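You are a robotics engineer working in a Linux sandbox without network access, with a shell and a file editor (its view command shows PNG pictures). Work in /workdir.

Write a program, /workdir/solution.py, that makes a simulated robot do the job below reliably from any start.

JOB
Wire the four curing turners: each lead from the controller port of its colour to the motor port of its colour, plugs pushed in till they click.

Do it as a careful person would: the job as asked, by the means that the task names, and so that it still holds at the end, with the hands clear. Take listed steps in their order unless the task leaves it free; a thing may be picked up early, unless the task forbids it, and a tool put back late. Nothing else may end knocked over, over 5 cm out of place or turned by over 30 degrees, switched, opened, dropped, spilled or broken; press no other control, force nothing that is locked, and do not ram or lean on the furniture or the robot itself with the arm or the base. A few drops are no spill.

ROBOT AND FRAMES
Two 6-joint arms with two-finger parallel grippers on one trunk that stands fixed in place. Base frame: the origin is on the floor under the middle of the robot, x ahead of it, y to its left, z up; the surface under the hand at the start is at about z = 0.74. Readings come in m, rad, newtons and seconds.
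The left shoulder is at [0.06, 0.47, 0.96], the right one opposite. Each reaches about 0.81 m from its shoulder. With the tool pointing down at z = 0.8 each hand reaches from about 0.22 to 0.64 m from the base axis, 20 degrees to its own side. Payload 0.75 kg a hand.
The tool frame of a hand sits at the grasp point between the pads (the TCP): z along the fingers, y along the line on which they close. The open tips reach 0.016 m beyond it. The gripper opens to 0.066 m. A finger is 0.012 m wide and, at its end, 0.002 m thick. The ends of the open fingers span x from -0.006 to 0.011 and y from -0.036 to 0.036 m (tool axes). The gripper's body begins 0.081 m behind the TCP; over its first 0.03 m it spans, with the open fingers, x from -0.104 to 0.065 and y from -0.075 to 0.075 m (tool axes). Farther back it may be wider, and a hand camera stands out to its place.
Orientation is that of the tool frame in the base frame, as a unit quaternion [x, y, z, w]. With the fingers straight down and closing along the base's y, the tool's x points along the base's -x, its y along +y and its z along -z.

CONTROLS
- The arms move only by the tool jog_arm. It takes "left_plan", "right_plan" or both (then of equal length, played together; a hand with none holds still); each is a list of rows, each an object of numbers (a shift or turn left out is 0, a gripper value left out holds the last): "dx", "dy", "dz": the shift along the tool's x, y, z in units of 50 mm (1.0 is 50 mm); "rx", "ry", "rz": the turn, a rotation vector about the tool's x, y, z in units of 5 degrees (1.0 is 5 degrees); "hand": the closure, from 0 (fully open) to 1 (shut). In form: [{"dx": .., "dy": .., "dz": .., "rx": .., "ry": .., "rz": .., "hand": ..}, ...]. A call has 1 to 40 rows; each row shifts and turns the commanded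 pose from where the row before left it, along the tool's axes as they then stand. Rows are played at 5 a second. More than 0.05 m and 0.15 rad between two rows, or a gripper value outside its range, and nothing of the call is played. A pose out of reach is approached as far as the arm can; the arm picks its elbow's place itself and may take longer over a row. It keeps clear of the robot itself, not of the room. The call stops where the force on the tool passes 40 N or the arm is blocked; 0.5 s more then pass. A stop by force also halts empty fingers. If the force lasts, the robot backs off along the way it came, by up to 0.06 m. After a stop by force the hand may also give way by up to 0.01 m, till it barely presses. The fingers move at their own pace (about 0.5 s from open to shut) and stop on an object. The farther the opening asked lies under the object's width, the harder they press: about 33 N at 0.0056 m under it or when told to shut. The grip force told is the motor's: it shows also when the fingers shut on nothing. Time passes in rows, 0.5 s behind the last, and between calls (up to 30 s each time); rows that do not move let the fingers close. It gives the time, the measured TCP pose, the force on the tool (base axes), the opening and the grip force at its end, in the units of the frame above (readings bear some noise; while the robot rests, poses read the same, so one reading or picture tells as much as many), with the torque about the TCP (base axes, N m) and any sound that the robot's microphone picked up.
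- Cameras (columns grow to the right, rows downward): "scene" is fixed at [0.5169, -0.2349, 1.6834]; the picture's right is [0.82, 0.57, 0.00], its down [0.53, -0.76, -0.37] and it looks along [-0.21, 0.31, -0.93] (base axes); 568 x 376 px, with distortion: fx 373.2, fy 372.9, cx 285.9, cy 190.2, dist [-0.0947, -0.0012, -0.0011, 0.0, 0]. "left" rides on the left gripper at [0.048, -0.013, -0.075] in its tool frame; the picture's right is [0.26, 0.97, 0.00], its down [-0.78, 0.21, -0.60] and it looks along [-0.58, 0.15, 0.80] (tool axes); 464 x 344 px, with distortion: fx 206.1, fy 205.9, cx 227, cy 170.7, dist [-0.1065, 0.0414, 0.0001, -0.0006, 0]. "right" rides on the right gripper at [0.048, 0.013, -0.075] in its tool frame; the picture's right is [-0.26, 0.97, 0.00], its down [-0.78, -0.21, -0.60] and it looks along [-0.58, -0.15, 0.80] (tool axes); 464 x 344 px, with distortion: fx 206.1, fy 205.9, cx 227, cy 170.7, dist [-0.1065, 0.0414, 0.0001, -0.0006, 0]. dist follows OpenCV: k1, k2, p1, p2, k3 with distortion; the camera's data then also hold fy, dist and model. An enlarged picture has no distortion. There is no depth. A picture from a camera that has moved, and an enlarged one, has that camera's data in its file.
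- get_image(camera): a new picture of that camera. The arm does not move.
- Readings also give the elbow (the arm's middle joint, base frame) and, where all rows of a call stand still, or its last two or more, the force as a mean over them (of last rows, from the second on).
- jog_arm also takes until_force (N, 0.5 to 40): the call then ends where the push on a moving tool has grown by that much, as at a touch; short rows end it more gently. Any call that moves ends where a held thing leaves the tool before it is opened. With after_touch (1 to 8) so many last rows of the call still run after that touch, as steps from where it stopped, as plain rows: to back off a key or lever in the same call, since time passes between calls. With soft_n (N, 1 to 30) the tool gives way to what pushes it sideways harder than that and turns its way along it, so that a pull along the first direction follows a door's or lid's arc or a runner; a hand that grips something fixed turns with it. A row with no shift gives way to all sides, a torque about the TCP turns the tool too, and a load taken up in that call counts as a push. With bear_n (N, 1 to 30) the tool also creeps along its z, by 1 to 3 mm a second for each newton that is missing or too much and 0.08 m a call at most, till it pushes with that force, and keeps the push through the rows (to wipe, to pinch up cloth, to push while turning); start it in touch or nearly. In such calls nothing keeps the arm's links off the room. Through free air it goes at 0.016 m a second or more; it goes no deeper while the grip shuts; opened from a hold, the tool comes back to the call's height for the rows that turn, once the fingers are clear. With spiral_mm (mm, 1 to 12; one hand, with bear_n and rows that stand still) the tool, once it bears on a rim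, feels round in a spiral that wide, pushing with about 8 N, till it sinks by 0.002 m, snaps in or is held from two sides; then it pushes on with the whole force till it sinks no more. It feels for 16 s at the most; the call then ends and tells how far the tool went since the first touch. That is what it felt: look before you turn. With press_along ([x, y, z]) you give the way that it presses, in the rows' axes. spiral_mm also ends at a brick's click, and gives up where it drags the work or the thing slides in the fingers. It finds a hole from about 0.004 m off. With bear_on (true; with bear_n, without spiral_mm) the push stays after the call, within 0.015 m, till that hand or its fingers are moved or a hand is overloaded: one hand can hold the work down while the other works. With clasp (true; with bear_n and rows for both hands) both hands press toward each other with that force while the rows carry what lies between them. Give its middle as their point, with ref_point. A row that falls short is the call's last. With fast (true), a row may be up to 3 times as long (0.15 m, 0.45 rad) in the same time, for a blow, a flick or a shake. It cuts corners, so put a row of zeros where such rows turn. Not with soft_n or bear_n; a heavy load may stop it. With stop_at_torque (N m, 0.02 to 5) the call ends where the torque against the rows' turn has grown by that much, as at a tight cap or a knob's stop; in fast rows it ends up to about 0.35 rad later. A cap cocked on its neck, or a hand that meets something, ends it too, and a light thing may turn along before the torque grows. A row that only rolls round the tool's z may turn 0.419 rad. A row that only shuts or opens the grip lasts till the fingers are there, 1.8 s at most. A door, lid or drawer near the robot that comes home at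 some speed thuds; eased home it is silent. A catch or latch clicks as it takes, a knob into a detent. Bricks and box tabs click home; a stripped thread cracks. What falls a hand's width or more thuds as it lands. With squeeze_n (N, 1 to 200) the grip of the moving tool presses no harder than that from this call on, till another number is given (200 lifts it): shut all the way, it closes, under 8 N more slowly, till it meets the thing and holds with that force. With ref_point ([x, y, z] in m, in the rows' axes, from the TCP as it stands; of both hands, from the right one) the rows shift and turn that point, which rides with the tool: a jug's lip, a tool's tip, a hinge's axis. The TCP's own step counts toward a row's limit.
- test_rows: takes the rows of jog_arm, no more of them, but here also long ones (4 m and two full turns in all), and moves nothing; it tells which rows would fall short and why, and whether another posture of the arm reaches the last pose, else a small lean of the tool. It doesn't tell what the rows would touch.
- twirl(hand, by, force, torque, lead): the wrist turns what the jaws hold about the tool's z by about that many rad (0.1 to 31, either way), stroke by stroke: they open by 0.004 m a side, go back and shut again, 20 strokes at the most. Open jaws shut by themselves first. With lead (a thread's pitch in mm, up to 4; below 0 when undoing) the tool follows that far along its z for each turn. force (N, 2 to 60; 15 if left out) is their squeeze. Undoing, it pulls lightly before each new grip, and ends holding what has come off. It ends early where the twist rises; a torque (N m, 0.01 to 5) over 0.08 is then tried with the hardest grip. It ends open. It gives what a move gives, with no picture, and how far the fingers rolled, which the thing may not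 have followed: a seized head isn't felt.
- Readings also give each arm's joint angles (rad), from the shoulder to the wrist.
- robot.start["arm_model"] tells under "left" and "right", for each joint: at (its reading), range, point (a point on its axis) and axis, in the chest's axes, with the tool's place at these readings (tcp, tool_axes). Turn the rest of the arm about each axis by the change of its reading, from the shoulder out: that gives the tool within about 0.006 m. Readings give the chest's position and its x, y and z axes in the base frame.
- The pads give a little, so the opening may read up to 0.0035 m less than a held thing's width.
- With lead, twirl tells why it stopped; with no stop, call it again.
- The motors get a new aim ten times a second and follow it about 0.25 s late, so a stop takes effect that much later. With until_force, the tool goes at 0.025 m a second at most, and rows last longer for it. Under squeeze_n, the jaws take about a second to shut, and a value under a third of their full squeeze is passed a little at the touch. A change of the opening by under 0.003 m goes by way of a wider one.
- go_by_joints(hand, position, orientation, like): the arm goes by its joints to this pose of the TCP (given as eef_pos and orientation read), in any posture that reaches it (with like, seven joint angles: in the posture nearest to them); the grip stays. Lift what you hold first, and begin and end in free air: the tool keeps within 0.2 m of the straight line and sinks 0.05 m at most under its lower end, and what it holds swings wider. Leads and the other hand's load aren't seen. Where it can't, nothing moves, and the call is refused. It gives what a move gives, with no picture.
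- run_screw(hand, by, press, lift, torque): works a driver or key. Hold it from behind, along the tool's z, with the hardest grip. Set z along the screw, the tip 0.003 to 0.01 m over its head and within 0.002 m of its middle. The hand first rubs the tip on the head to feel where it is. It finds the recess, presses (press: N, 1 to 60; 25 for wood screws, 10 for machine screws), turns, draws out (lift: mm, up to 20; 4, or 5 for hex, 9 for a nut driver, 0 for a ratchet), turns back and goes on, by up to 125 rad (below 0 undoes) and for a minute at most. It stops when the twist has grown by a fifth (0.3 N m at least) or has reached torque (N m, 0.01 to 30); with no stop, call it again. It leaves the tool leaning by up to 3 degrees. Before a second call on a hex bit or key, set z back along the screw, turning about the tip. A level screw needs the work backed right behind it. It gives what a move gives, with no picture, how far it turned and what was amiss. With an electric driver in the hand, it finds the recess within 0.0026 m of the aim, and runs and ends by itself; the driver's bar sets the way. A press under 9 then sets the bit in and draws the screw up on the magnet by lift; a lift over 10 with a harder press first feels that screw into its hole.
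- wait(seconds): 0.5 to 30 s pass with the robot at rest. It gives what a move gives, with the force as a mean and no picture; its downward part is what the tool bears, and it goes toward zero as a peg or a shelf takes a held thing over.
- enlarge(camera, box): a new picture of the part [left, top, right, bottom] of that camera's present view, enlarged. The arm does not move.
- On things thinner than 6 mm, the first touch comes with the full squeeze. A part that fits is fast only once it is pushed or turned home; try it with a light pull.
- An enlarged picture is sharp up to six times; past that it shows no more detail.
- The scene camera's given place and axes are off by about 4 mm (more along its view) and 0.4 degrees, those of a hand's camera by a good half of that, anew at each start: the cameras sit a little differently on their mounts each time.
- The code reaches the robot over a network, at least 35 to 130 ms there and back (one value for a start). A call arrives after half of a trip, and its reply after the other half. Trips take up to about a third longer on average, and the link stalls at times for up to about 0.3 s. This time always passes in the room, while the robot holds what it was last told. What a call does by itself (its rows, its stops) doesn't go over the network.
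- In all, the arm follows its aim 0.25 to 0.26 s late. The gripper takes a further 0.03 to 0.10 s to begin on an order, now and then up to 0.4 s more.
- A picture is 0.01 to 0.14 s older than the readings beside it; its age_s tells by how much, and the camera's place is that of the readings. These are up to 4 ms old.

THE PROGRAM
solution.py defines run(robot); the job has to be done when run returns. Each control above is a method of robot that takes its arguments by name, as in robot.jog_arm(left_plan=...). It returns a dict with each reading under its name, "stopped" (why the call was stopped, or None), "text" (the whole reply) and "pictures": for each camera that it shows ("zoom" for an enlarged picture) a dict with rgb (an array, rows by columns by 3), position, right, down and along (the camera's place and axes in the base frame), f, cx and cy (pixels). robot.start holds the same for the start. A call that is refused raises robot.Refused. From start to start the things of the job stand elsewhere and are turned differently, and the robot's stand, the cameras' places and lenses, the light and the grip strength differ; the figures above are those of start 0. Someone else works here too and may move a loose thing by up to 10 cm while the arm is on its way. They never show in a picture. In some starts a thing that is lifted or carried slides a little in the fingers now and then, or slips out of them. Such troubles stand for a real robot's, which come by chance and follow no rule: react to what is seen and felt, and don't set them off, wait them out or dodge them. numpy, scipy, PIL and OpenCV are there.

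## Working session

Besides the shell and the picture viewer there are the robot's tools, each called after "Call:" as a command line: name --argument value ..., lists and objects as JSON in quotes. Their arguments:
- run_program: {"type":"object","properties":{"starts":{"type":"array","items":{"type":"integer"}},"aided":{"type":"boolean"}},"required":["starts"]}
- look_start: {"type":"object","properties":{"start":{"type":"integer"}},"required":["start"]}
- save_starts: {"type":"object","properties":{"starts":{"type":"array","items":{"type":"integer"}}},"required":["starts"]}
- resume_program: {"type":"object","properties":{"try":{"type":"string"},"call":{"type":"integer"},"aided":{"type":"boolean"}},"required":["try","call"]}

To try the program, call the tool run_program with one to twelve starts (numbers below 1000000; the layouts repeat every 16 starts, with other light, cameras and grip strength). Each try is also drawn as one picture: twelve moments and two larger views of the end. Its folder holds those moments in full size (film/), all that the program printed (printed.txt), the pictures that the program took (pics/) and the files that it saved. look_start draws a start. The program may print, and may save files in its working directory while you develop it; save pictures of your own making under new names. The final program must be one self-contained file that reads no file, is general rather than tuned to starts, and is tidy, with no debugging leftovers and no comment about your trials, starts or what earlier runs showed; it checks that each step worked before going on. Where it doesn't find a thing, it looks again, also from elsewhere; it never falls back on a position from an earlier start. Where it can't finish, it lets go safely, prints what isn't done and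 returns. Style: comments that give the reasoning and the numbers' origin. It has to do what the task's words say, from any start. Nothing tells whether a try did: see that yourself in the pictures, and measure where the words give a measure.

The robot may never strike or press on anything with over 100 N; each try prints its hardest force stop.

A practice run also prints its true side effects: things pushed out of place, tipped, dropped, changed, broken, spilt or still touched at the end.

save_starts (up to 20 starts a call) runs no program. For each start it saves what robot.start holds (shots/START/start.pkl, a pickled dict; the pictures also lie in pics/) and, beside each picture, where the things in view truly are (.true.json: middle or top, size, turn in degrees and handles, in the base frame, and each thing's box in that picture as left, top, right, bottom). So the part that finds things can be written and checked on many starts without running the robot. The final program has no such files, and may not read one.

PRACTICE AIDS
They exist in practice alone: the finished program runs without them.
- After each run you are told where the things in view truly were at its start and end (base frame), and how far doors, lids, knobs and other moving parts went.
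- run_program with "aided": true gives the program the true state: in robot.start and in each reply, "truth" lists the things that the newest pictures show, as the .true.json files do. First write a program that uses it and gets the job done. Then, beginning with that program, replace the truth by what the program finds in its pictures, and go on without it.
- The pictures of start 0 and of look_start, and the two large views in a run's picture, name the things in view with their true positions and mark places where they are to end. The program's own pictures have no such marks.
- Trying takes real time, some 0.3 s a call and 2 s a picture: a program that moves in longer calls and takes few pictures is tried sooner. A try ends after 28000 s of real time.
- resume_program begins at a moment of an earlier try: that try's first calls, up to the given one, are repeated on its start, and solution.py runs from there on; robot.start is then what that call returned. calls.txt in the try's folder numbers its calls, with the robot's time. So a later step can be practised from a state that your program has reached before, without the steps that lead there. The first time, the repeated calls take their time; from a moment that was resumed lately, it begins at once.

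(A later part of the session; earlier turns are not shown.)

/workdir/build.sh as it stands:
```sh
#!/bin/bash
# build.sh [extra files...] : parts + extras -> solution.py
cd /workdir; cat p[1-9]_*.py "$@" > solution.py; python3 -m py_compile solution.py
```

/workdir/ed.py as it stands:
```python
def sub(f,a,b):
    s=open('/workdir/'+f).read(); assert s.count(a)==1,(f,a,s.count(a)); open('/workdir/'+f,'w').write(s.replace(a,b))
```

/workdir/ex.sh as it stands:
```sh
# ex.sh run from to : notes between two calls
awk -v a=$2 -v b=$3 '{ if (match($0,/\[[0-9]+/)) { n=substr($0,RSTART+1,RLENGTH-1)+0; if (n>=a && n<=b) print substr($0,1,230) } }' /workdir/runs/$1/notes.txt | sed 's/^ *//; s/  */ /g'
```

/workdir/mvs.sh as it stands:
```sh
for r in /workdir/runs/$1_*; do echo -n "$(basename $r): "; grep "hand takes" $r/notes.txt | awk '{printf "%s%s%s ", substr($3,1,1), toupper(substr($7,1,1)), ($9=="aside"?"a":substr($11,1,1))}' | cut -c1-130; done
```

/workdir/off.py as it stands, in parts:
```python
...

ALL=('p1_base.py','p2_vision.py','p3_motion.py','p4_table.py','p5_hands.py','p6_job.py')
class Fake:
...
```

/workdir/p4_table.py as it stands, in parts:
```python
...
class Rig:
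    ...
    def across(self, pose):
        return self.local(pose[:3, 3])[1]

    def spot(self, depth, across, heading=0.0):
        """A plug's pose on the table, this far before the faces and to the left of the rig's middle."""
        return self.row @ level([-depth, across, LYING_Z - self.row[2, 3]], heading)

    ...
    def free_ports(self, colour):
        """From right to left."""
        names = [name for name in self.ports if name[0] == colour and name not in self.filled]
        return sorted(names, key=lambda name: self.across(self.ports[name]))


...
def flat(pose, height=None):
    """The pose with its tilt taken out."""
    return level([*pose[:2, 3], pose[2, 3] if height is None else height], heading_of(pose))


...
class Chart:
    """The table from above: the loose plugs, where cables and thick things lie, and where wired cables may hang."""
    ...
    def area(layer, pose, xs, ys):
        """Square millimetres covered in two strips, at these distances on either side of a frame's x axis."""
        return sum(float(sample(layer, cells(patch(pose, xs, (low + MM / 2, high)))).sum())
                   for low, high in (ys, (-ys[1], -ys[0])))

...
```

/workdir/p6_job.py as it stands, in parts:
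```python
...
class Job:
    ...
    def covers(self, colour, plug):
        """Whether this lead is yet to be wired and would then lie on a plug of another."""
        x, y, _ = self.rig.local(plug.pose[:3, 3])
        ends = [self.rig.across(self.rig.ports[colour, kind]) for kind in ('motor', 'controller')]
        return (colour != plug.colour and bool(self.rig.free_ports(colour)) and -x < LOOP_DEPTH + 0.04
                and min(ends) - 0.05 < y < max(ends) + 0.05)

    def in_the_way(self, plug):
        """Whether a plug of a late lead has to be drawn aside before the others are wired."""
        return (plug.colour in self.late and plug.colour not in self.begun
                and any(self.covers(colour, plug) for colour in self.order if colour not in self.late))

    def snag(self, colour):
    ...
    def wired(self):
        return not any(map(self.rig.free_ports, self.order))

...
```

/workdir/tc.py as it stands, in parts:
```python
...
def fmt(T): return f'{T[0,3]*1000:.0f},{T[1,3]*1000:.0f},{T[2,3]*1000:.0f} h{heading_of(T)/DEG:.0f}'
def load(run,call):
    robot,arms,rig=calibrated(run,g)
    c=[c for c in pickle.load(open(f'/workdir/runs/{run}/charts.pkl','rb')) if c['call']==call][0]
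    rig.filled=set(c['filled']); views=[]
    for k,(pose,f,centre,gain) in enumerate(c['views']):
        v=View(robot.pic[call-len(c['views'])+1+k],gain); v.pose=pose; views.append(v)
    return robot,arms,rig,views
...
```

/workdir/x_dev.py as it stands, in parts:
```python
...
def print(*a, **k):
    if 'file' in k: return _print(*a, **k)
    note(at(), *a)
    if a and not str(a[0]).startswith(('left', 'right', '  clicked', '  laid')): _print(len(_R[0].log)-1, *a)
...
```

```bash
cd /workdir; bash ex.sh 025_start136 43 116 | grep -v "sight\|feel_down\|in hand\|push" | cut -c1-260; python3 tc.py 025_start136 63 94 | cut -c1-200; cat tr.py
```

```text
[43 p20] chart g -114,203,-1 h2 1.00; g -111,137,-1 h2 1.00; b -89,-76,-0 h1 1.00; b -85,-10,-1 h2 1.00; y -77,-43,-1 h1 0.99; y -77,-109,-0 h0 1.00; r -105,-404,-1 h113 1.00; r 100,-675,-0 h-38 1.00
[43 p20] right hand takes the yellow plug aside
[45 p21] chart y -80,-41,2 h-0 0.99; y -79,-107,1 h-0 1.00; b -91,-74,3 h2 1.00
[45 p21] grasp planned 0.0 cable 0.0 share 1.00 at 435,-85,747 h0 -> 0.0 cable 0.0 open 0.028 roll 0 at 429,-82,748 h-0
[53 p22] pick [-2.2 0.4 3.3] pitch -2 fit True width 0.0137
[59 p22] laid down at -100,-665,0 h-50
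[63 p25] chart g -114,203,-0 h2 1.00; g -112,137,-0 h2 1.00; y -174,-330,-0 h91 1.00; b -88,-247,-0 h46 0.99; b -147,-139,-1 h67 0.95; r -105,-404,-1 h112 1.00; r 100,-675,-0 h-38 0.99; y -99,-675,-0 h-49 0.99
[63 p25] right hand takes the blue plug to the motor
[65 p26] chart b -90,-246,2 h46 1.00
[65 p26] grasp planned 0.0 cable 0.0 share 0.99 at 424,-223,747 h46 -> 0.0 cable 0.0 open 0.028 roll 0 at 419,-225,749 h46
[73 p27] pick [0.8 0.5 3. ] pitch 0 fit True width 0.0139
[87] ['heard: snap']
[90 p30] clicked into the motor
[94 p33] chart g -114,203,-0 h1 1.00; g -112,137,-1 h2 1.00; y -142,-220,-0 h78 1.00; b -156,-93,-1 h65 1.00; r -105,-404,-1 h112 1.00; r 100,-675,-0 h-37 1.00; y -112,-566,-1 h-64 0.99
[94 p33] right hand takes the yellow plug aside
[96 p34] chart y -142,-220,2 h79 1.00
[96 p34] grasp planned 0.0 cable 0.0 share 1.00 at 370,-196,747 h78 -> 0.1 cable 0.0 open 0.028 roll 0 at 369,-200,749 h79
[104 p35] pick [-0.7 0.5 2.4] pitch -0 fit True width 0.0137
[110 p35] laid down at -145,-440,0 h25
[114 p38] chart g -114,203,-0 h2 1.00; g -112,137,-0 h2 1.00; b -156,-93,-1 h65 1.00; r -105,-403,-1 h113 0.96; r 100,-675,-0 h-38 1.00; y -136,-452,-0 h23 1.00; y -144,-561,-0 h-58 1.00
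[114 p38] right hand takes the blue plug to the controller
[116 p39] chart b -157,-94,2 h65 1.00
[116 p39] grasp planned 0.0 cable 0.0 share 1.00 at 356,-68,747 h65 -> 0.0 cable 0.0 open 0.028 roll 0 at 353,-73,749 h65
63 3.3s g -114,203,-0 h2 1.00; g -112,137,-0 h2 1.00; y -174,-330,-0 h91 1.00; b -88,-247,-0 h46 0.99; b -147,-139,-1 h67 0.95; r -105,-404,-1 h112 1.00; r 100,-675,-0 h-38 0.99; y -99,-675,-0 h-49 0.
   10 blue -88,-247,-0 h46 ('blue', 'motor') [('l', None), ('r', (0.0, 0.0))] holds [0.0, 0.2, 0.2, 2.6, 2.5, 3.6, 3.8, 4.0, 4.2, 4.4, 16.8]
   17 blue -147,-139,-1 h67 ('blue', 'controller') [('l', (3.58, 0.0)), ('r', (0.0, 0.0))] holds [0.0, 0.2, 0.2, 2.6, 2.5, 3.6, 3.8, 4.0, 4.2, 4.4, 4.6, 4.8]
   33 green -112,137,-0 h2 ('green', 'motor') [('l', (0.0, 0.0)), ('r', (5.24, 0.06))] holds [0.0, 0.2, 0.2, 2.6, 2.5, 3.6, 3.8, 4.0, 4.2, 4.5, 4.7, 4.8]
94 2.4s g -114,203,-0 h1 1.00; g -112,137,-1 h2 1.00; y -142,-220,-0 h78 1.00; b -156,-93,-1 h65 1.00; r -105,-404,-1 h112 1.00; r 100,-675,-0 h-37 1.00; y -112,-566,-1 h-64 0.99
   -6 yellow -142,-220,-0 h78 None [('l', None), ('r', (0.01, 0.0))] holds [0.0, 0.2, 0.3, 2.6, 3.0, 5.1, 3.8, 4.0, 4.2, 4.4, 4.6, 4.8]
   -2 blue -156,-93,-1 h65 ('blue', 'controller') [('l', (2.88, 0.0)), ('r', (0.0, 0.0))] holds [0.0, 0.2, 0.2, 2.6, 2.5, 3.6, 3.8, 4.0, 4.2, 4.4, 4.6, 4.8]
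   33 green -112,137,-1 h2 ('green', 'motor') [('l', (0.0, 0.0)), ('r', (5.22, 0.052000000000000005))] holds [0.0, 0.2, 0.2, 2.6, 2.5, 3.6, 3.8, 4.0, 4.2, 4.4, 4.6, 4.8]
   hidden end blue ['-154,-94,0 h60']
# tr.py run colour from to : true plug poses per call
import pickle,sys,numpy as np
L=pickle.load(open(f'/workdir/runs/{sys.argv[1]}/log.pkl','rb'))
for i in range(int(sys.argv[3]),int(sys.argv[4])+1):
    n,k,r=L[i]
    o=[]
    for x in r.get('truth') or []:
        if x['name']==sys.argv[2]+' plug':
            h=np.radians(x['yaw']+90); t=np.radians(x.get('tilt',90)); d=np.array([np.cos(h)*np.sin(t),np.sin(h)*np.sin(t),-np.cos(t)])
            o.append(f"{np.round(np.array(x['centre'])*1000).astype(int)} h{x['yaw']+90:.0f} t{x.get('tilt')} {x.get('foot_top_z')} tip{np.round((np.array(x['centre'])+0.025*d)*1000,1)}")
    print(i,n[:4],[a for a in k if a in('bear_n','until_force')],' | '.join(o))
```

```bash
cd /workdir && bash ex.sh 025_start148 145 252 | grep -v "sight\|in hand\|push" | sed 's/; [ry] [^;]*//g' | cut -c1-170; python3 - <<'E'
import pickle,numpy as np
L=pickle.load(open('/workdir/runs/025_start148/log.pkl','rb'))
for i in list(range(171,180))+list(range(188,198))+list(range(204,212))+list(range(219,228)):
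    n,k,r=L[i]; h='left' if 'left_plan' in k else 'right'
    if n=='jog_arm': print(i,h,np.round(np.array(r[h+'_eef_pos'])*1000),r[h+'_grip_width'],list(k)[1:])
E
grep -h "no hold on\|drew out" runs/02[2-5]_*/printed.txt | awk '{print $2}' | sort | uniq -c; grep -h -A12 "flew" runs/02[2-5]_*/notes.txt | grep chart | sed 's/; [ry] [^;]*//g; s/  */ /g' | cut -c1-120
```

```text
[145 p46] chart g -159,123,0 h72 1.00; g -102,72,-0 h71 1.00
[145 p46] left hand takes the green plug aside
[147 p47] chart g -107,70,4 h73 0.93; g -163,123,0 h72 1.00
[147 p47] grasp planned 0.0 cable 0.0 share 1.00 at 359,200,747 h72 -> 0.0 cable 0.0 open 0.028 roll 0 at 354,196,747 h72
[151 p47] feel_down above -1.8 off [1.5 0.3]
[155 p48] pick [-2. 1.2 2.8] pitch -4 fit True width 0.0139
[155 p48] lifting its lead clear
[158 p48] flew [0.38138889 0.01510256] landing 369,72,747 h0 goal 387,310,756 h-156
[162 p48] feel_down above 1.1 off [-0.9 0.9]
[164 p48] laid down at -130,235,0 h25
[168 p51] chart g -126,236,-0 h42 1.00; g -143,-55,-0 h-77 1.00
[168 p51] right hand takes the green plug to the motor
[170 p52] chart g -146,-53,8 h-62 0.84
[170 p52] grasp planned 5.1 cable 0.028 share 1.00 at 377,22,747 h-77 -> 4.6 cable 0.024 open 0.016 roll 0 at 349,69,755 h119
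[175 p52] feel_down above -4.4 off [ 1.2 -1.2]
[177 p52] no hold on the green cable
[183 p55] chart g -134,-59,-0 h-62 1.00; g -125,235,-0 h46 1.00
[183 p55] right hand takes the green plug to the motor
[185 p56] chart g -140,-59,-1 h-62 0.60
[187 p57] chart g -136,-53,1 h-62 0.87
[187 p57] grasp planned 5.3 cable 0.06 share 1.00 at 385,19,747 h-62 -> 5.4 cable 0.048 open 0.016 roll -12 at 338,83,748 h143
[193 p57] feel_down above 3.3 off [-0.9 3.3]
[195 p57] no hold on the green cable
[201 p60] chart g -126,234,-0 h46 1.00; g -135,-56,-1 h-62 0.99
[201 p60] right hand takes the green plug to the motor
[203 p61] chart g -139,-50,1 h-62 0.85
[203 p61] grasp planned 5.7 cable 0.076 share 0.99 at 384,21,746 h-62 -> 5.7 cable 0.06 open 0.016 roll -12 at 324,91,748 h151
[207 p61] feel_down above -1.8 off [0.8 2.6]
[210] ['stopped in row 3 (right hand): the held thing left the tool; the commanded pose is now the measured one']
[216 p64] chart g -126,234,0 h47 1.00; g -135,-56,-1 h-62 0.97
[216 p64] right hand takes the green plug to the motor
[218 p65] chart g -138,-52,2 h-61 0.79
[218 p65] grasp planned 5.8 cable 0.084 share 0.97 at 384,22,746 h-61 -> 5.9 cable 0.084 open 0.016 roll -12 at 305,103,749 h143
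[223 p65] feel_down above -2.5 off [0.2 1.6]
[225 p65] no hold on the green cable
[231 p68] chart g -126,234,0 h47 1.00; g -134,-58,-0 h-61 1.00
[231 p68] left hand takes the green plug to the motor
[233 p69] chart g -137,-59,0 h-61 1.00
[233 p69] grasp planned 3.7 cable 0.0 share 1.00 at 385,19,747 h-61 -> 0.2 cable 0.0 open 0.028 roll 0 at 383,18,748 h-60
[237 p69] feel_down above -2.6 off [-0.3 0.2]
[241 p70] pick [-5.9 0.9 3.5] pitch 1 fit False width 0.0139
[245 p70] feel_down above 1.7 off [-1.1 -0.8]
[247 p70] laid down at -190,-170,0 h-50
[251 p73] chart g -142,89,0 h52 1.00; g -189,-170,-2 h-47 0.99
[251 p73] right hand takes the green plug to the motor
171 right [351.  63. 811.] 0.0161 []
172 right [347.  60. 786.] 0.0161 []
173 right [344.  63. 780.] 0.0161 []
174 right [346.  66. 781.] 0.0161 []
175 right [346.  66. 754.] 0.0161 ['until_force']
176 right [346.  65. 754.] 0.016 []
177 right [346.  64. 754.] 0.0 []
178 right [345.  65. 755.] 0.0157 []
179 right [344.  62. 813.] 0.0157 []
188 right [339.  75. 814.] 0.0157 []
189 right [335.  75. 791.] 0.0157 []
190 right [335.  75. 782.] 0.0157 []
191 right [332.  71. 768.] 0.0157 ['until_force']
192 right [332.  72. 767.] 0.0157 ['until_force']
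193 right [333.  72. 762.] 0.0157 ['until_force']
194 right [332.  71. 760.] 0.0157 []
195 right [330.  69. 760.] 0.0 []
196 right [331.  71. 760.] 0.0161 []
197 right [330.  68. 823.] 0.0161 []
204 right [328.  82. 812.] 0.0159 []
205 right [322.  81. 788.] 0.0159 []
206 right [320.  83. 781.] 0.0159 []
207 right [318.  80. 756.] 0.0159 ['until_force']
208 right [318.  80. 756.] 0.0159 []
209 right [318.  80. 756.] 0.0016 []
210 right [318.  81. 769.] 0.0 []
211 right [318.  80. 769.] 0.016 []
219 right [307.  94. 814.] 0.0156 []
220 right [303.  95. 790.] 0.0156 []
221 right [300.  94. 780.] 0.0156 []
222 right [300.  94. 778.] 0.0156 []
223 right [300.  94. 757.] 0.0156 ['until_force']
224 right [299.  93. 756.] 0.0156 []
225 right [298.  93. 758.] 0.0 []
226 right [298.  92. 757.] 0.0158 []
227 right [298.  90. 818.] 0.0158 []
     13 drew
      6 no
 [168 p51] chart g -142,-68,-1 h10 1.00; g -206,-164,-2 h-86 1.00
 [170 p52] chart g -210,-166,-0 h-81 1.00
 [150 p46] chart g -230,129,-1 h73 1.00; g -212,-67,-1 h-69 0.96
 [152 p47] chart g -212,-66,0 h-69 1.00
 [170 p51] chart g -203,101,1 h52 1.00; g -201,-75,-0 h-64 0.99
 [172 p52] chart g -203,-73,4 h-64 0.99
 [177 p52] chart g -69,-20,-0 h-82 1.00; g -124,-36,-1 h-81 0.92
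 [179 p53] chart g -74,-14,2 h-82 0.99; g -124,-37,6 h-83 0.89
 [181 p54] chart g -120,-42,1 h-74 0.57
 [195 p57] chart g -70,-9,-0 h-89 0.96; g -109,55,-1 h-84 0.99
 [197 p58] chart g -73,-4,1 h-89 0.88
 [220 p64] chart g -132,238,1 h27 1.00; g -154,6,-2 h-56 0.96
 [222 p65] chart g -153,5,2 h-55 1.00
 [241 p69] chart g -161,82,-0 h52 1.00; g -204,-185,-1 h-48 0.99
 [170 p51] chart g -147,28,-0 h-110 1.00; g -173,-4,-1 h-89 0.95
 [172 p52] chart g -146,30,2 h-110 1.00; g -172,-2,2 h-90 1.00
 [191 p56] chart g -139,-15,-1 h-9 1.00; g -204,-124,-0 h-46 1.00
 [288 p86] chart g -108,-30,-0 h-60 1.00; g -126,242,-1 h36 0.99
 [290 p87] chart g -114,-31,8 h-59 0.85
 [308 p91] chart g -158,37,-1 h65 1.00; g -149,-245,1 h-47 1.00
 [190 p57] chart g -168,20,-1 h-51 0.97; g -129,233,-0 h22 0.97
 [192 p58] chart g -166,19,-0 h-53 1.00
 [213 p62] chart g -207,-169,1 h-52 1.00; g -159,103,-0 h53 1.00
 [160 p50] chart g -133,246,0 h-15 0.97; g -190,76,-1 h-63 0.99
 [162 p51] chart g -188,75,1 h-63 0.99
 [200 p59] chart g -132,241,-1 h49 1.00; g -200,-32,-1 h-65 0.99
 [202 p60] chart g -206,-31,1 h-65 1.00
 [223 p64] chart g -147,-246,1 h-49 1.00; g -177,62,0 h80 1.00
 [168 p51] chart g -126,236,-0 h42 1.00; g -143,-55,-0 h-77 1.00
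 [170 p52] chart g -146,-53,8 h-62 0.84
 [183 p55] chart g -134,-59,-0 h-62 1.00; g -125,235,-0 h46 1.00
 [185 p56] chart g -140,-59,-1 h-62 0.60
 [187 p57] chart g -136,-53,1 h-62 0.87
 [149 p46] chart g -200,21,-0 h-62 0.99; g -128,241,0 h25 1.00
 [151 p47] chart g -199,22,1 h-61 1.00
 [170 p51] chart g -157,131,-0 h54 1.00; g -202,-140,-1 h-50 1.00
```

```bash
cd /workdir && ./build.sh x_dev.py
```

```text
(no output)
```

Call:
run_program --starts '[5009,5006,5077,5042,5041,5000,5089,5070,5030,5034,5084,136]' --aided true

```text
start 5009: the program ran to its end; ended at 619 s after 441 calls; force stops 0; side effects: none; picture: runs/031_start5009/film.png
truly, at the start (base frame, m): green lead middle [0.311, 0.212, 0.743]; green plug middle [0.376, 0.299, 0.747], turned -55.0 degrees; green plug middle [0.415, 0.245, 0.747], turned -56.0 degrees; blue lead middle [0.304, 0.166, 0.745]; blue plug middle [0.412, 0.177, 0.748], turned -100.0 degrees; blue plug middle [0.399, 0.114, 0.747], turned -101.0 degrees; yellow lead middle [0.319, -0.041, 0.743]; yellow plug middle [0.417, 0.006, 0.747], turned -82.0 degrees; yellow plug middle [0.426, -0.059, 0.747], turned -82.0 degrees; red lead middle [0.311, -0.193, 0.743]; red plug middle [0.415, -0.162, 0.747], turned -91.0 degrees; red plug middle [0.414, -0.228, 0.747], turned -91.0 degrees
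truly, at the end (base frame, m): green lead middle [0.364, -0.107, 0.763]; green plug middle [0.455, 0.005, 0.78], turned -90.0 degrees; green plug middle [0.455, -0.22, 0.779], turned -90.0 degrees; blue lead middle [0.353, -0.084, 0.757]; blue plug middle [0.455, -0.035, 0.78], turned -90.0 degrees; blue plug middle [0.455, -0.13, 0.779], turned -90.0 degrees; yellow lead middle [0.366, 0.158, 0.758]; yellow plug middle [0.455, 0.27, 0.78], turned -90.0 degrees; yellow plug middle [0.455, 0.045, 0.78], turned -89.0 degrees; red lead middle [0.353, 0.134, 0.759]; red plug middle [0.455, 0.18, 0.78], turned -90.0 degrees; red plug middle [0.455, 0.085, 0.78], turned -90.0 degrees
405   no click from the red plug
441 all four leads are wired

start 5006: the program ran to its end; ended at 534 s after 385 calls; force stops 0; side effects: none; picture: runs/031_start5006/film.png
truly, at the start (base frame, m): green lead middle [0.327, 0.194, 0.743]; green plug middle [0.431, 0.229, 0.747], turned -89.0 degrees; green plug middle [0.432, 0.163, 0.747], turned -89.0 degrees; blue lead middle [0.37, 0.073, 0.743]; blue plug middle [0.477, 0.093, 0.747], turned -97.0 degrees; blue plug middle [0.469, 0.027, 0.747], turned -97.0 degrees; yellow lead middle [0.371, -0.085, 0.743]; yellow plug middle [0.47, -0.044, 0.747], turned -84.0 degrees; yellow plug middle [0.479, -0.109, 0.747], turned -87.0 degrees; red lead middle [0.353, -0.207, 0.743]; red plug middle [0.464, -0.218, 0.747], turned -112.0 degrees; red plug middle [0.435, -0.277, 0.747], turned -115.0 degrees
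truly, at the end (base frame, m): green lead middle [0.414, -0.157, 0.763]; green plug middle [0.505, -0.045, 0.78], turned -90.0 degrees; green plug middle [0.505, -0.27, 0.78], turned -90.0 degrees; blue lead middle [0.403, -0.134, 0.758]; blue plug middle [0.505, -0.085, 0.78], turned -90.0 degrees; blue plug middle [0.505, -0.18, 0.78], turned -90.0 degrees; yellow lead middle [0.416, 0.109, 0.758]; yellow plug middle [0.505, 0.22, 0.78], turned -90.0 degrees; yellow plug middle [0.505, -0.005, 0.78], turned -90.0 degrees; red lead middle [0.403, 0.082, 0.759]; red plug middle [0.505, 0.13, 0.78], turned -90.0 degrees; red plug middle [0.505, 0.035, 0.78], turned -89.0 degrees
385 all four leads are wired

start 5077: the program ran to its end; ended at 572 s after 400 calls; force stops 1, the hardest at 40 N; side effects: none; picture: runs/031_start5077/film.png
truly, at the start (base frame, m): green lead middle [0.342, 0.074, 0.743]; green plug middle [0.424, 0.14, 0.747], turned -62.0 degrees; green plug middle [0.455, 0.082, 0.747], turned -62.0 degrees; blue lead middle [0.302, -0.032, 0.743]; blue plug middle [0.396, 0.025, 0.747], turned -77.0 degrees; blue plug middle [0.411, -0.04, 0.747], turned -76.0 degrees; yellow lead middle [0.283, -0.13, 0.744]; yellow plug middle [0.39, -0.11, 0.748], turned -95.0 degrees; yellow plug middle [0.381, -0.175, 0.747], turned -98.0 degrees; red lead middle [0.356, -0.303, 0.743]; red plug middle [0.459, -0.267, 0.747], turned -88.0 degrees; red plug middle [0.461, -0.333, 0.747], turned -88.0 degrees
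truly, at the end (base frame, m): green lead middle [0.414, -0.203, 0.763]; green plug middle [0.505, -0.095, 0.78], turned -90.0 degrees; green plug middle [0.505, -0.32, 0.78], turned -90.0 degrees; blue lead middle [0.403, -0.179, 0.758]; blue plug middle [0.505, -0.135, 0.78], turned -90.0 degrees; blue plug middle [0.505, -0.23, 0.78], turned -90.0 degrees; yellow lead middle [0.416, 0.058, 0.758]; yellow plug middle [0.505, 0.17, 0.78], turned -89.0 degrees; yellow plug middle [0.505, -0.055, 0.78], turned -90.0 degrees; red lead middle [0.403, 0.034, 0.758]; red plug middle [0.505, 0.08, 0.78], turned -90.0 degrees; red plug middle [0.505, -0.015, 0.78], turned -90.0 degrees
364   no click from the red plug
400 all four leads are wired

start 5042: the program ran to its end; ended at 555 s after 385 calls; force stops 0; side effects: none; picture: runs/031_start5042/film.png
truly, at the start (base frame, m): green lead middle [0.302, 0.301, 0.743]; green plug middle [0.4, 0.348, 0.747], turned -82.0 degrees; green plug middle [0.409, 0.282, 0.747], turned -82.0 degrees; blue lead middle [0.282, 0.133, 0.743]; blue plug middle [0.389, 0.152, 0.747], turned -97.0 degrees; blue plug middle [0.381, 0.087, 0.747], turned -97.0 degrees; yellow lead middle [0.3, -0.073, 0.743]; yellow plug middle [0.379, -0.002, 0.747], turned -60.0 degrees; yellow plug middle [0.412, -0.059, 0.747], turned -60.0 degrees; red lead middle [0.249, -0.189, 0.743]; red plug middle [0.337, -0.125, 0.747], turned -72.0 degrees; red plug middle [0.358, -0.188, 0.747], turned -72.0 degrees
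truly, at the end (base frame, m): green lead middle [0.363, -0.059, 0.765]; green plug middle [0.455, 0.055, 0.78], turned -90.0 degrees; green plug middle [0.455, -0.17, 0.78], turned -90.0 degrees; blue lead middle [0.353, -0.028, 0.758]; blue plug middle [0.455, 0.015, 0.779], turned -90.0 degrees; blue plug middle [0.455, -0.08, 0.78], turned -90.0 degrees; yellow lead middle [0.366, 0.211, 0.758]; yellow plug middle [0.455, 0.32, 0.78], turned -90.0 degrees; yellow plug middle [0.455, 0.095, 0.78], turned -89.0 degrees; red lead middle [0.353, 0.183, 0.759]; red plug middle [0.455, 0.23, 0.78], turned -90.0 degrees; red plug middle [0.455, 0.135, 0.78], turned -89.0 degrees
385 all four leads are wired

start 5041: the program ran to its end; ended at 577 s after 427 calls; force stops 0; side effects: none; picture: runs/031_start5041/film.png
truly, at the start (base frame, m): green lead middle [0.311, 0.212, 0.743]; green plug middle [0.376, 0.299, 0.747], turned -55.0 degrees; green plug middle [0.415, 0.245, 0.747], turned -56.0 degrees; blue lead middle [0.304, 0.167, 0.745]; blue plug middle [0.412, 0.177, 0.748], turned -100.0 degrees; blue plug middle [0.399, 0.114, 0.747], turned -101.0 degrees; yellow lead middle [0.319, -0.041, 0.743]; yellow plug middle [0.417, 0.007, 0.747], turned -82.0 degrees; yellow plug middle [0.427, -0.059, 0.747], turned -82.0 degrees; red lead middle [0.311, -0.193, 0.743]; red plug middle [0.415, -0.162, 0.747], turned -91.0 degrees; red plug middle [0.414, -0.228, 0.747], turned -91.0 degrees
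truly, at the end (base frame, m): green lead middle [0.364, -0.108, 0.764]; green plug middle [0.455, 0.005, 0.78], turned -90.0 degrees; green plug middle [0.455, -0.22, 0.78], turned -90.0 degrees; blue lead middle [0.353, -0.084, 0.758]; blue plug middle [0.455, -0.035, 0.78], turned -90.0 degrees; blue plug middle [0.455, -0.13, 0.78], turned -90.0 degrees; yellow lead middle [0.366, 0.159, 0.757]; yellow plug middle [0.455, 0.27, 0.78], turned -90.0 degrees; yellow plug middle [0.455, 0.045, 0.78], turned -90.0 degrees; red lead middle [0.353, 0.134, 0.758]; red plug middle [0.455, 0.18, 0.78], turned -90.0 degrees; red plug middle [0.455, 0.085, 0.78], turned -90.0 degrees
427 all four leads are wired

start 5000: the program ran to its end; ended at 557 s after 410 calls; force stops 0; side effects: none; picture: runs/031_start5000/film.png
truly, at the start (base frame, m): green lead middle [0.302, 0.192, 0.743]; green plug middle [0.405, 0.229, 0.747], turned -88.0 degrees; green plug middle [0.407, 0.163, 0.747], turned -88.0 degrees; blue lead middle [0.327, -0.023, 0.743]; blue plug middle [0.433, 0.017, 0.747], turned -88.0 degrees; blue plug middle [0.429, -0.049, 0.747], turned -88.0 degrees; yellow lead middle [0.336, -0.048, 0.744]; yellow plug middle [0.44, -0.016, 0.747], turned -90.0 degrees; yellow plug middle [0.44, -0.082, 0.747], turned -90.0 degrees; red lead middle [0.363, -0.197, 0.743]; red plug middle [0.469, -0.173, 0.747], turned -95.0 degrees; red plug middle [0.464, -0.239, 0.747], turned -95.0 degrees
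truly, at the end (base frame, m): green lead middle [0.414, -0.107, 0.762]; green plug middle [0.505, 0.005, 0.78], turned -91.0 degrees; green plug middle [0.505, -0.22, 0.78], turned -90.0 degrees; blue lead middle [0.404, -0.087, 0.757]; blue plug middle [0.505, -0.035, 0.78], turned -91.0 degrees; blue plug middle [0.505, -0.13, 0.78], turned -90.0 degrees; yellow lead middle [0.416, 0.158, 0.757]; yellow plug middle [0.505, 0.27, 0.78], turned -90.0 degrees; yellow plug middle [0.505, 0.045, 0.78], turned -90.0 degrees; red lead middle [0.403, 0.133, 0.759]; red plug middle [0.505, 0.18, 0.78], turned -90.0 degrees; red plug middle [0.505, 0.085, 0.78], turned -89.0 degrees
410 all four leads are wired

start 5089: the program ran to its end; ended at 562 s after 407 calls; force stops 0; side effects: none; picture: runs/031_start5089/film.png
truly, at the start (base frame, m): green lead middle [0.311, 0.212, 0.743]; green plug middle [0.376, 0.299, 0.747], turned -55.0 degrees; green plug middle [0.415, 0.245, 0.747], turned -56.0 degrees; blue lead middle [0.304, 0.166, 0.745]; blue plug middle [0.412, 0.177, 0.748], turned -100.0 degrees; blue plug middle [0.399, 0.114, 0.747], turned -101.0 degrees; yellow lead middle [0.319, -0.041, 0.743]; yellow plug middle [0.417, 0.006, 0.747], turned -82.0 degrees; yellow plug middle [0.426, -0.059, 0.747], turned -82.0 degrees; red lead middle [0.311, -0.193, 0.743]; red plug middle [0.415, -0.162, 0.747], turned -91.0 degrees; red plug middle [0.414, -0.228, 0.747], turned -91.0 degrees
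truly, at the end (base frame, m): green lead middle [0.364, -0.107, 0.763]; green plug middle [0.455, 0.005, 0.779], turned -90.0 degrees; green plug middle [0.455, -0.22, 0.78], turned -90.0 degrees; blue lead middle [0.353, -0.083, 0.758]; blue plug middle [0.455, -0.035, 0.779], turned -90.0 degrees; blue plug middle [0.455, -0.13, 0.78], turned -90.0 degrees; yellow lead middle [0.366, 0.159, 0.758]; yellow plug middle [0.455, 0.27, 0.78], turned -90.0 degrees; yellow plug middle [0.455, 0.045, 0.78], turned -90.0 degrees; red lead middle [0.353, 0.134, 0.758]; red plug middle [0.454, 0.18, 0.779], turned -90.0 degrees; red plug middle [0.455, 0.085, 0.78], turned -90.0 degrees
407 all four leads are wired

start 5070: the program ran to its end; ended at 541 s after 409 calls; force stops 1, the hardest at 40 N; side effects: none; picture: runs/031_start5070/film.png
truly, at the start (base frame, m): green lead middle [0.327, 0.194, 0.743]; green plug middle [0.431, 0.229, 0.747], turned -89.0 degrees; green plug middle [0.432, 0.163, 0.747], turned -89.0 degrees; blue lead middle [0.37, 0.073, 0.743]; blue plug middle [0.477, 0.093, 0.747], turned -97.0 degrees; blue plug middle [0.469, 0.027, 0.747], turned -97.0 degrees; yellow lead middle [0.371, -0.085, 0.743]; yellow plug middle [0.47, -0.044, 0.747], turned -84.0 degrees; yellow plug middle [0.479, -0.109, 0.747], turned -87.0 degrees; red lead middle [0.353, -0.207, 0.743]; red plug middle [0.464, -0.218, 0.747], turned -112.0 degrees; red plug middle [0.435, -0.277, 0.747], turned -115.0 degrees
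truly, at the end (base frame, m): green lead middle [0.414, -0.157, 0.764]; green plug middle [0.505, -0.045, 0.78], turned -90.0 degrees; green plug middle [0.505, -0.27, 0.78], turned -90.0 degrees; blue lead middle [0.403, -0.13, 0.758]; blue plug middle [0.505, -0.085, 0.78], turned -90.0 degrees; blue plug middle [0.504, -0.18, 0.78], turned -90.0 degrees; yellow lead middle [0.416, 0.109, 0.758]; yellow plug middle [0.505, 0.22, 0.78], turned -90.0 degrees; yellow plug middle [0.505, -0.005, 0.78], turned -90.0 degrees; red lead middle [0.403, 0.083, 0.759]; red plug middle [0.505, 0.13, 0.78], turned -90.0 degrees; red plug middle [0.505, 0.035, 0.78], turned -90.0 degrees
199   no click from the green plug
295   no click from the yellow plug
409 all four leads are wired

start 5030: the program ran to its end; ended at 626 s after 439 calls; force stops 0; side effects: none; picture: runs/031_start5030/film.png
truly, at the start (base frame, m): green lead middle [0.278, 0.116, 0.745]; green plug middle [0.374, 0.166, 0.747], turned -78.0 degrees; green plug middle [0.387, 0.103, 0.748], turned -84.0 degrees; blue lead middle [0.284, 0.041, 0.743]; blue plug middle [0.393, 0.04, 0.747], turned -107.0 degrees; blue plug middle [0.373, -0.022, 0.747], turned -107.0 degrees; yellow lead middle [0.292, -0.149, 0.743]; yellow plug middle [0.4, -0.134, 0.747], turned -100.0 degrees; yellow plug middle [0.389, -0.199, 0.747], turned -100.0 degrees; red lead middle [0.292, -0.346, 0.743]; red plug middle [0.398, -0.319, 0.747], turned -93.0 degrees; red plug middle [0.394, -0.385, 0.747], turned -93.0 degrees
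truly, at the end (base frame, m): green lead middle [0.364, -0.208, 0.764]; green plug middle [0.455, -0.095, 0.78], turned -90.0 degrees; green plug middle [0.455, -0.32, 0.78], turned -90.0 degrees; blue lead middle [0.354, -0.18, 0.758]; blue plug middle [0.455, -0.135, 0.78], turned -90.0 degrees; blue plug middle [0.455, -0.23, 0.78], turned -90.0 degrees; yellow lead middle [0.366, 0.059, 0.758]; yellow plug middle [0.455, 0.17, 0.78], turned -90.0 degrees; yellow plug middle [0.454, -0.055, 0.781], turned -90.0 degrees; red lead middle [0.353, 0.032, 0.759]; red plug middle [0.455, 0.08, 0.78], turned -90.0 degrees; red plug middle [0.454, -0.015, 0.779], turned -90.0 degrees
97   the blue plug is not where it was seen
253   the yellow plug is not lined up with its hole
404   no click from the red plug
439 all four leads are wired

start 5034: the program ran to its end; ended at 525 s after 389 calls; force stops 0; side effects: none; picture: runs/031_start5034/film.png
truly, at the start (base frame, m): green lead middle [0.286, 0.179, 0.743]; green plug middle [0.35, 0.267, 0.747], turned -53.0 degrees; green plug middle [0.39, 0.214, 0.747], turned -54.0 degrees; blue lead middle [0.345, 0.085, 0.744]; blue plug middle [0.464, 0.108, 0.747], turned -93.0 degrees; blue plug middle [0.431, 0.057, 0.747], turned -85.0 degrees; yellow lead middle [0.36, -0.028, 0.743]; yellow plug middle [0.468, -0.014, 0.747], turned -96.0 degrees; yellow plug middle [0.457, -0.074, 0.747], turned -99.0 degrees; red lead middle [0.309, -0.242, 0.743]; red plug middle [0.387, -0.165, 0.747], turned -63.0 degrees; red plug middle [0.417, -0.224, 0.747], turned -63.0 degrees
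truly, at the end (base frame, m): green lead middle [0.414, -0.107, 0.763]; green plug middle [0.505, 0.005, 0.78], turned -90.0 degrees; green plug middle [0.505, -0.22, 0.78], turned -90.0 degrees; blue lead middle [0.403, -0.084, 0.758]; blue plug middle [0.505, -0.035, 0.78], turned -90.0 degrees; blue plug middle [0.505, -0.13, 0.78], turned -90.0 degrees; yellow lead middle [0.416, 0.158, 0.758]; yellow plug middle [0.505, 0.27, 0.78], turned -90.0 degrees; yellow plug middle [0.505, 0.045, 0.78], turned -90.0 degrees; red lead middle [0.403, 0.134, 0.759]; red plug middle [0.505, 0.18, 0.78], turned -90.0 degrees; red plug middle [0.505, 0.085, 0.78], turned -90.0 degrees
389 all four leads are wired

start 5084: the program ran to its end; ended at 541 s after 391 calls; force stops 0; side effects: none; picture: runs/031_start5084/film.png
truly, at the start (base frame, m): green lead middle [0.326, 0.367, 0.743]; green plug middle [0.435, 0.373, 0.747], turned -105.0 degrees; green plug middle [0.418, 0.309, 0.747], turned -105.0 degrees; blue lead middle [0.329, 0.177, 0.743]; blue plug middle [0.42, 0.229, 0.747], turned -74.0 degrees; blue plug middle [0.441, 0.172, 0.747], turned -82.0 degrees; yellow lead middle [0.323, 0.04, 0.743]; yellow plug middle [0.432, 0.062, 0.747], turned -94.0 degrees; yellow plug middle [0.421, -0.002, 0.747], turned -100.0 degrees; red lead middle [0.336, -0.074, 0.743]; red plug middle [0.445, -0.067, 0.747], turned -104.0 degrees; red plug middle [0.428, -0.131, 0.747], turned -105.0 degrees
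truly, at the end (base frame, m): green lead middle [0.413, -0.008, 0.765]; green plug middle [0.505, 0.105, 0.779], turned -90.0 degrees; green plug middle [0.505, -0.12, 0.78], turned -90.0 degrees; blue lead middle [0.403, 0.015, 0.759]; blue plug middle [0.505, 0.065, 0.78], turned -90.0 degrees; blue plug middle [0.505, -0.03, 0.78], turned -90.0 degrees; yellow lead middle [0.416, 0.259, 0.758]; yellow plug middle [0.505, 0.37, 0.78], turned -90.0 degrees; yellow plug middle [0.505, 0.145, 0.78], turned -90.0 degrees; red lead middle [0.403, 0.233, 0.759]; red plug middle [0.505, 0.28, 0.78], turned -90.0 degrees; red plug middle [0.505, 0.185, 0.78], turned -90.0 degrees
391 all four leads are wired

start 136: the program ran to its end; ended at 584 s after 427 calls; force stops 0; side effects: none; picture: runs/031_start136/film.png
truly, at the start (base frame, m): green lead middle [0.302, 0.192, 0.743]; green plug middle [0.405, 0.229, 0.747], turned -88.0 degrees; green plug middle [0.407, 0.163, 0.747], turned -88.0 degrees; blue lead middle [0.327, -0.023, 0.743]; blue plug middle [0.433, 0.017, 0.747], turned -88.0 degrees; blue plug middle [0.429, -0.049, 0.747], turned -88.0 degrees; yellow lead middle [0.336, -0.048, 0.744]; yellow plug middle [0.44, -0.016, 0.747], turned -90.0 degrees; yellow plug middle [0.44, -0.082, 0.747], turned -90.0 degrees; red lead middle [0.363, -0.197, 0.743]; red plug middle [0.469, -0.173, 0.747], turned -95.0 degrees; red plug middle [0.464, -0.239, 0.747], turned -95.0 degrees
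truly, at the end (base frame, m): green lead middle [0.414, -0.108, 0.764]; green plug middle [0.505, 0.005, 0.78], turned -90.0 degrees; green plug middle [0.505, -0.22, 0.78], turned -90.0 degrees; blue lead middle [0.404, -0.087, 0.759]; blue plug middle [0.505, -0.035, 0.78], turned -90.0 degrees; blue plug middle [0.505, -0.13, 0.78], turned -89.0 degrees; yellow lead middle [0.435, 0.146, 0.77]; yellow plug middle [0.505, 0.27, 0.78], turned 90.0 degrees; yellow plug middle [0.505, 0.045, 0.78], turned -87.0 degrees; red lead middle [0.403, 0.134, 0.759]; red plug middle [0.505, 0.18, 0.78], turned -90.0 degrees; red plug middle [0.505, 0.085, 0.78], turned -90.0 degrees
427 all four leads are wired
```

```bash
cd /workdir; for p in 022 025 031; do bash mvs.sh $p; done | cut -c5-; cat > /tmp/t.py <<'E'
import sys; sys.path.insert(0,'/workdir'); sys.argv=['x']
from tc import *
import os
from multiprocessing import Pool
def job(run):
    cs=[c['call'] for c in pickle.load(open(f'/workdir/runs/{run}/charts.pkl','rb')) if len(c['views'])>1 and not c['filled']]
    notes=open(f'/workdir/runs/{run}/notes.txt').read()
    first=int(re.search(r'\[(\d+) p\d+\] \w+ hand takes the (blue|green)',notes).group(1))
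    robot,arms,rig,views=load(run,first); chart=Chart(views,rig); R=np.linalg.inv(rig.spot(0,0)); o=[]
    for p in chart.plugs:
        if p.colour in('red','yellow'):
            a=max(chart.area(chart.cables[c],flat(p.pose),(-0.035,0.025),(0,0.018)) for c in('blue','green'))
            if a>5: o.append(f'{p.colour} {fmt(R@p.pose)} {a:.0f}')
    return run,first,o
if __name__=='__main__':
    runs=[os.path.basename(r) for p in('022','025','031') for r in sorted(glob.glob(f'/workdir/runs/{p}_*'))]
    with Pool(2) as P:
        for r in P.map(job,runs):
            if r[2]: print(r,int(r[0].split('start')[1])%16)
E
python3 /tmp/t.py
```

```text
start100: rRa rYa lBm rBm lBc lGm rGm lGc lGc rYm lYm lYc rRm lRm lRc 
start101: rRa rYa rBm rBc rGm rGm rGc rYm lYm rYc rRm lRm rRc 
start102: rRa rYa rBm rBc rGm rGm rGc rYm lYm rYc rYc rRm lRm rRc 
start103: rRa rYa rBm rBc lGm rGm rGc rYm lYm lYc rRm lRm lRc 
start105: rRa rYa rBm rBc lGm rGm rGc rYm lYm lYc rRm lRm lRc 
start107: rRa rYa rBm rBm lBc lGm rGm lGc lGc rYm lYm lYc rRm lRm lRc 
start108: rRa rYa lBm lBc lGm rGm lGc rYm lYm lYc rRm lRm lRc 
start109: rRa lYa rYa lBm rBm lBc lGm rGm lGc lGc lGc rYm lYm lYc rRm lRm lRc 
start111: rRa rYa rBm lBc lGm rGm rGm rGc rYm lYm lYc rRm lRm lRc 
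start96: rRa rYa lBm rBm lBc lGm rGm rGc rYm lYm lYc rRm lRm lRc 
start97: rRa rYa lBm rBm rBc lGm rGm rGc rYm lYm lYc rRm lRm lRm lRc 
start98: rRa rYa lBm lBc lGm rGm lGc lGc rYm lYm lYc rRm lRm lRm lRc 
start136: rRa rYa rBm rYa rBc lGm rGm rGc rYm lYm lYc lYc lYc lYc lYc rRm lRm lRc 
start137: rRa rYa rBm rBc lGm rGm rGc rYm lYm lYc rRm lRm lRc 
start138: rRa rYa rBm rBc lGm rGm rGc rYm lYm lYc rRm lRm lRc 
start140: rRa rYa lBm lBc lGm rGm lGc rYm lYm lYc rRm lRm lRc 
start141: rRa rYa lBm rBm lBc lGm rGm lGc rYm lYm lYc rRm lRm lRc 
start142: rRa rYa rBm rBm rBm rBc lGm rGm rGc rYm lYm lYc rRm lRm lRc 
start144: rRa rYa lBm rBm lBc rBc lGa rGm rGm rGc rYm lYm lYc rRm lRm lRc 
start146: rRa rYa lBm lBc lGm rGm lGc rYm lYm lYc rRm lRm lRc 
start148: rRa rYa lBm rBm lBc lGa rGm rGm rGm rGm lGm rGm lGc lGc lGc rYm lYm lYc rRm lRm lRc 
start149: rRa rYa rBm rBc rGm rGm rGc rYm lYm lYc rRm lRm rRc lRc 
start150: rRa rYa rBm rBc rGm rGc rYm lYm lYc rRm rRc 
start159: rRa rYa rBm lBc lGa lGm rGm rGc rYm lYm lYc rRm lRm lRc 
start136: rRa rYa rBm rYa rYa rBc lGm rGm rGc rYm lYm lYc rRm lRm lRc 
start5000: rRa rYa rBm rYa rBc lGm rGm rGc rYm lYm lYc rRm lRm lRc 
start5006: rRa rYa rBm rBc lGm rGm rGc rYm lYm lYc rRm lRm lRc 
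start5009: rRa rYa lBm rBm rBc lGm rGm rGc rYm lYm lYc rRm lRm lRc 
start5030: rRa rYa rBm rBc rBc rGm rGm rGc rYm lYm lYm rYc rYc rRm rRc 
start5034: rRa rYa rBm rBc lGm rGm rGc rYm lYm lYc rRm lRm lRc 
start5041: rRa rYa lBm rBm rBc lGm rGm rGm rGc rYm lYm lYc rRm lRm lRc 
start5042: rRa rYa lBm lBc lGm rGm lGc rYm lYm lYc rRm lRm lRc 
start5070: rRa rYa rBm rBc lGm rGm rGc rYm lYm lYc rRm lRm lRc 
start5077: rRa rYa rBm rBc rGm rGm rGc rYm lYm lYc rRm lRm rRc 
start5084: rRa rYa lBm lBc lGm rGm lGc rYm lYm lYc rRm lRm lRc 
start5089: rRa rYa lBm rBm rBc lGm rGm rGc rYm lYm lYc rRm lRm lRc 
('025_start136', 63, ['yellow -174,-330,-0 h91 70']) 8
('031_start136', 64, ['yellow -156,-328,0 h75 100']) 8
('031_start5000', 66, ['yellow -178,-331,0 h91 95']) 8
```

```bash
cd /workdir && mkdir -p old/031 && cp p[1-6]_*.py old/031/ && python3 - <<'E'
from ed import sub
sub('p6_job.py', '''    def in_the_way(self, plug):
        """Whether a plug of a late lead has to be drawn aside before the others are wired."""
        return (plug.colour in self.late and plug.colour not in self.begun
                and any(self.covers(colour, plug) for colour in self.order if colour not in self.late))
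''', '''    def drags(self, colour, plug):
        """Whether this lead is yet to be wired and its cable has caught a plug on the way aside."""
        return (bool(self.rig.free_ports(colour)) and self.rig.across(plug.pose) > self.rig.right_end - 0.1
                and self.chart.area(self.chart.cables[colour], flat(plug.pose), (-0.035, 0.025), (0, 0.018)) > 30)

    def in_the_way(self, plug):
        """Whether a plug of a late lead has to be drawn aside before the others are wired."""
        return (plug.colour in self.late and plug.colour not in self.begun
                and any(self.covers(colour, plug) or self.drags(colour, plug)
                        for colour in self.order if colour not in self.late))
''')
E
python3 tc.py 025_start136 63 | cut -c1-110; ./build.sh x_dev.py; bash ex.sh 031_start5030 92 101 | sed 's/; [ry] [^;]*//g' | cut -c1-170; bash ex.sh 031_start5030 246 256 | cut -c1-170
```

```text
63 2.8s g -114,203,-0 h2 1.00; g -112,137,-0 h2 1.00; y -174,-330,-0 h91 1.00; b -88,-247,-0 h46 0.99; b -147,
   -6 yellow -174,-330,-0 h91 None [('l', None), ('r', (0.21, 0.0))] holds [0.2, 0.3, 1.2, 2.6, 3.5, 3.6, 3.8,
   10 blue -88,-247,-0 h46 ('blue', 'motor') [('l', None), ('r', (0.0, 0.0))] holds [0.0, 0.2, 0.2, 2.6, 2.5, 
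   17 blue -147,-139,-1 h67 ('blue', 'controller') [('l', (3.58, 0.0)), ('r', (0.0, 0.0))] holds [0.0, 0.2, 0.
[95 p33] chart g -84,175,-1 h9 1.00; g -97,240,-0 h11 0.93; b -134,29,-1 h61 1.00; g -66,182,-1 h15 0.92; g -80,247,-1 h13 0.55; b -118,34,-1 h59 0.90;
[95 p33] right hand takes the blue plug to the controller
[97 p34] chart 
[97 p34] the blue plug is not where it was seen
[97 p34] grasp planned 5.0 cable 0.124 share 1.00 at 331,-47,746 h61 -> None
[101 p37] chart g -84,175,-1 h8 1.00; g -97,240,-1 h11 1.00; b -133,29,-2 h61 0.99
[101 p37] right hand takes the blue plug to the controller
[249 p74] sight plug 0.91 moved [ 0.4 -0. -0.2] -0 port 0.73 0.81 moved [-0.8 -1.4 -0.2] tip [-41. 2.2 -4. ] [0. 0. 0.]
[251 p75] sight plug 0.82 moved [ 0.4 0.1 -0.2] 1 port 0.75 0.68 moved [-0.5 -0. 0.4] tip [-20.7 -0.2 -1.3] [ 0. 1. -0.]
[253 p76] sight plug 0.82 moved [ 1.4 0.4 -1.8] -5 port 0.68 0.72 moved [-0.5 -0.1 0.4] tip [-10.2 0.8 0.1] [-0. -4. -0.]
[253 p76] the yellow plug is not lined up with its hole
```

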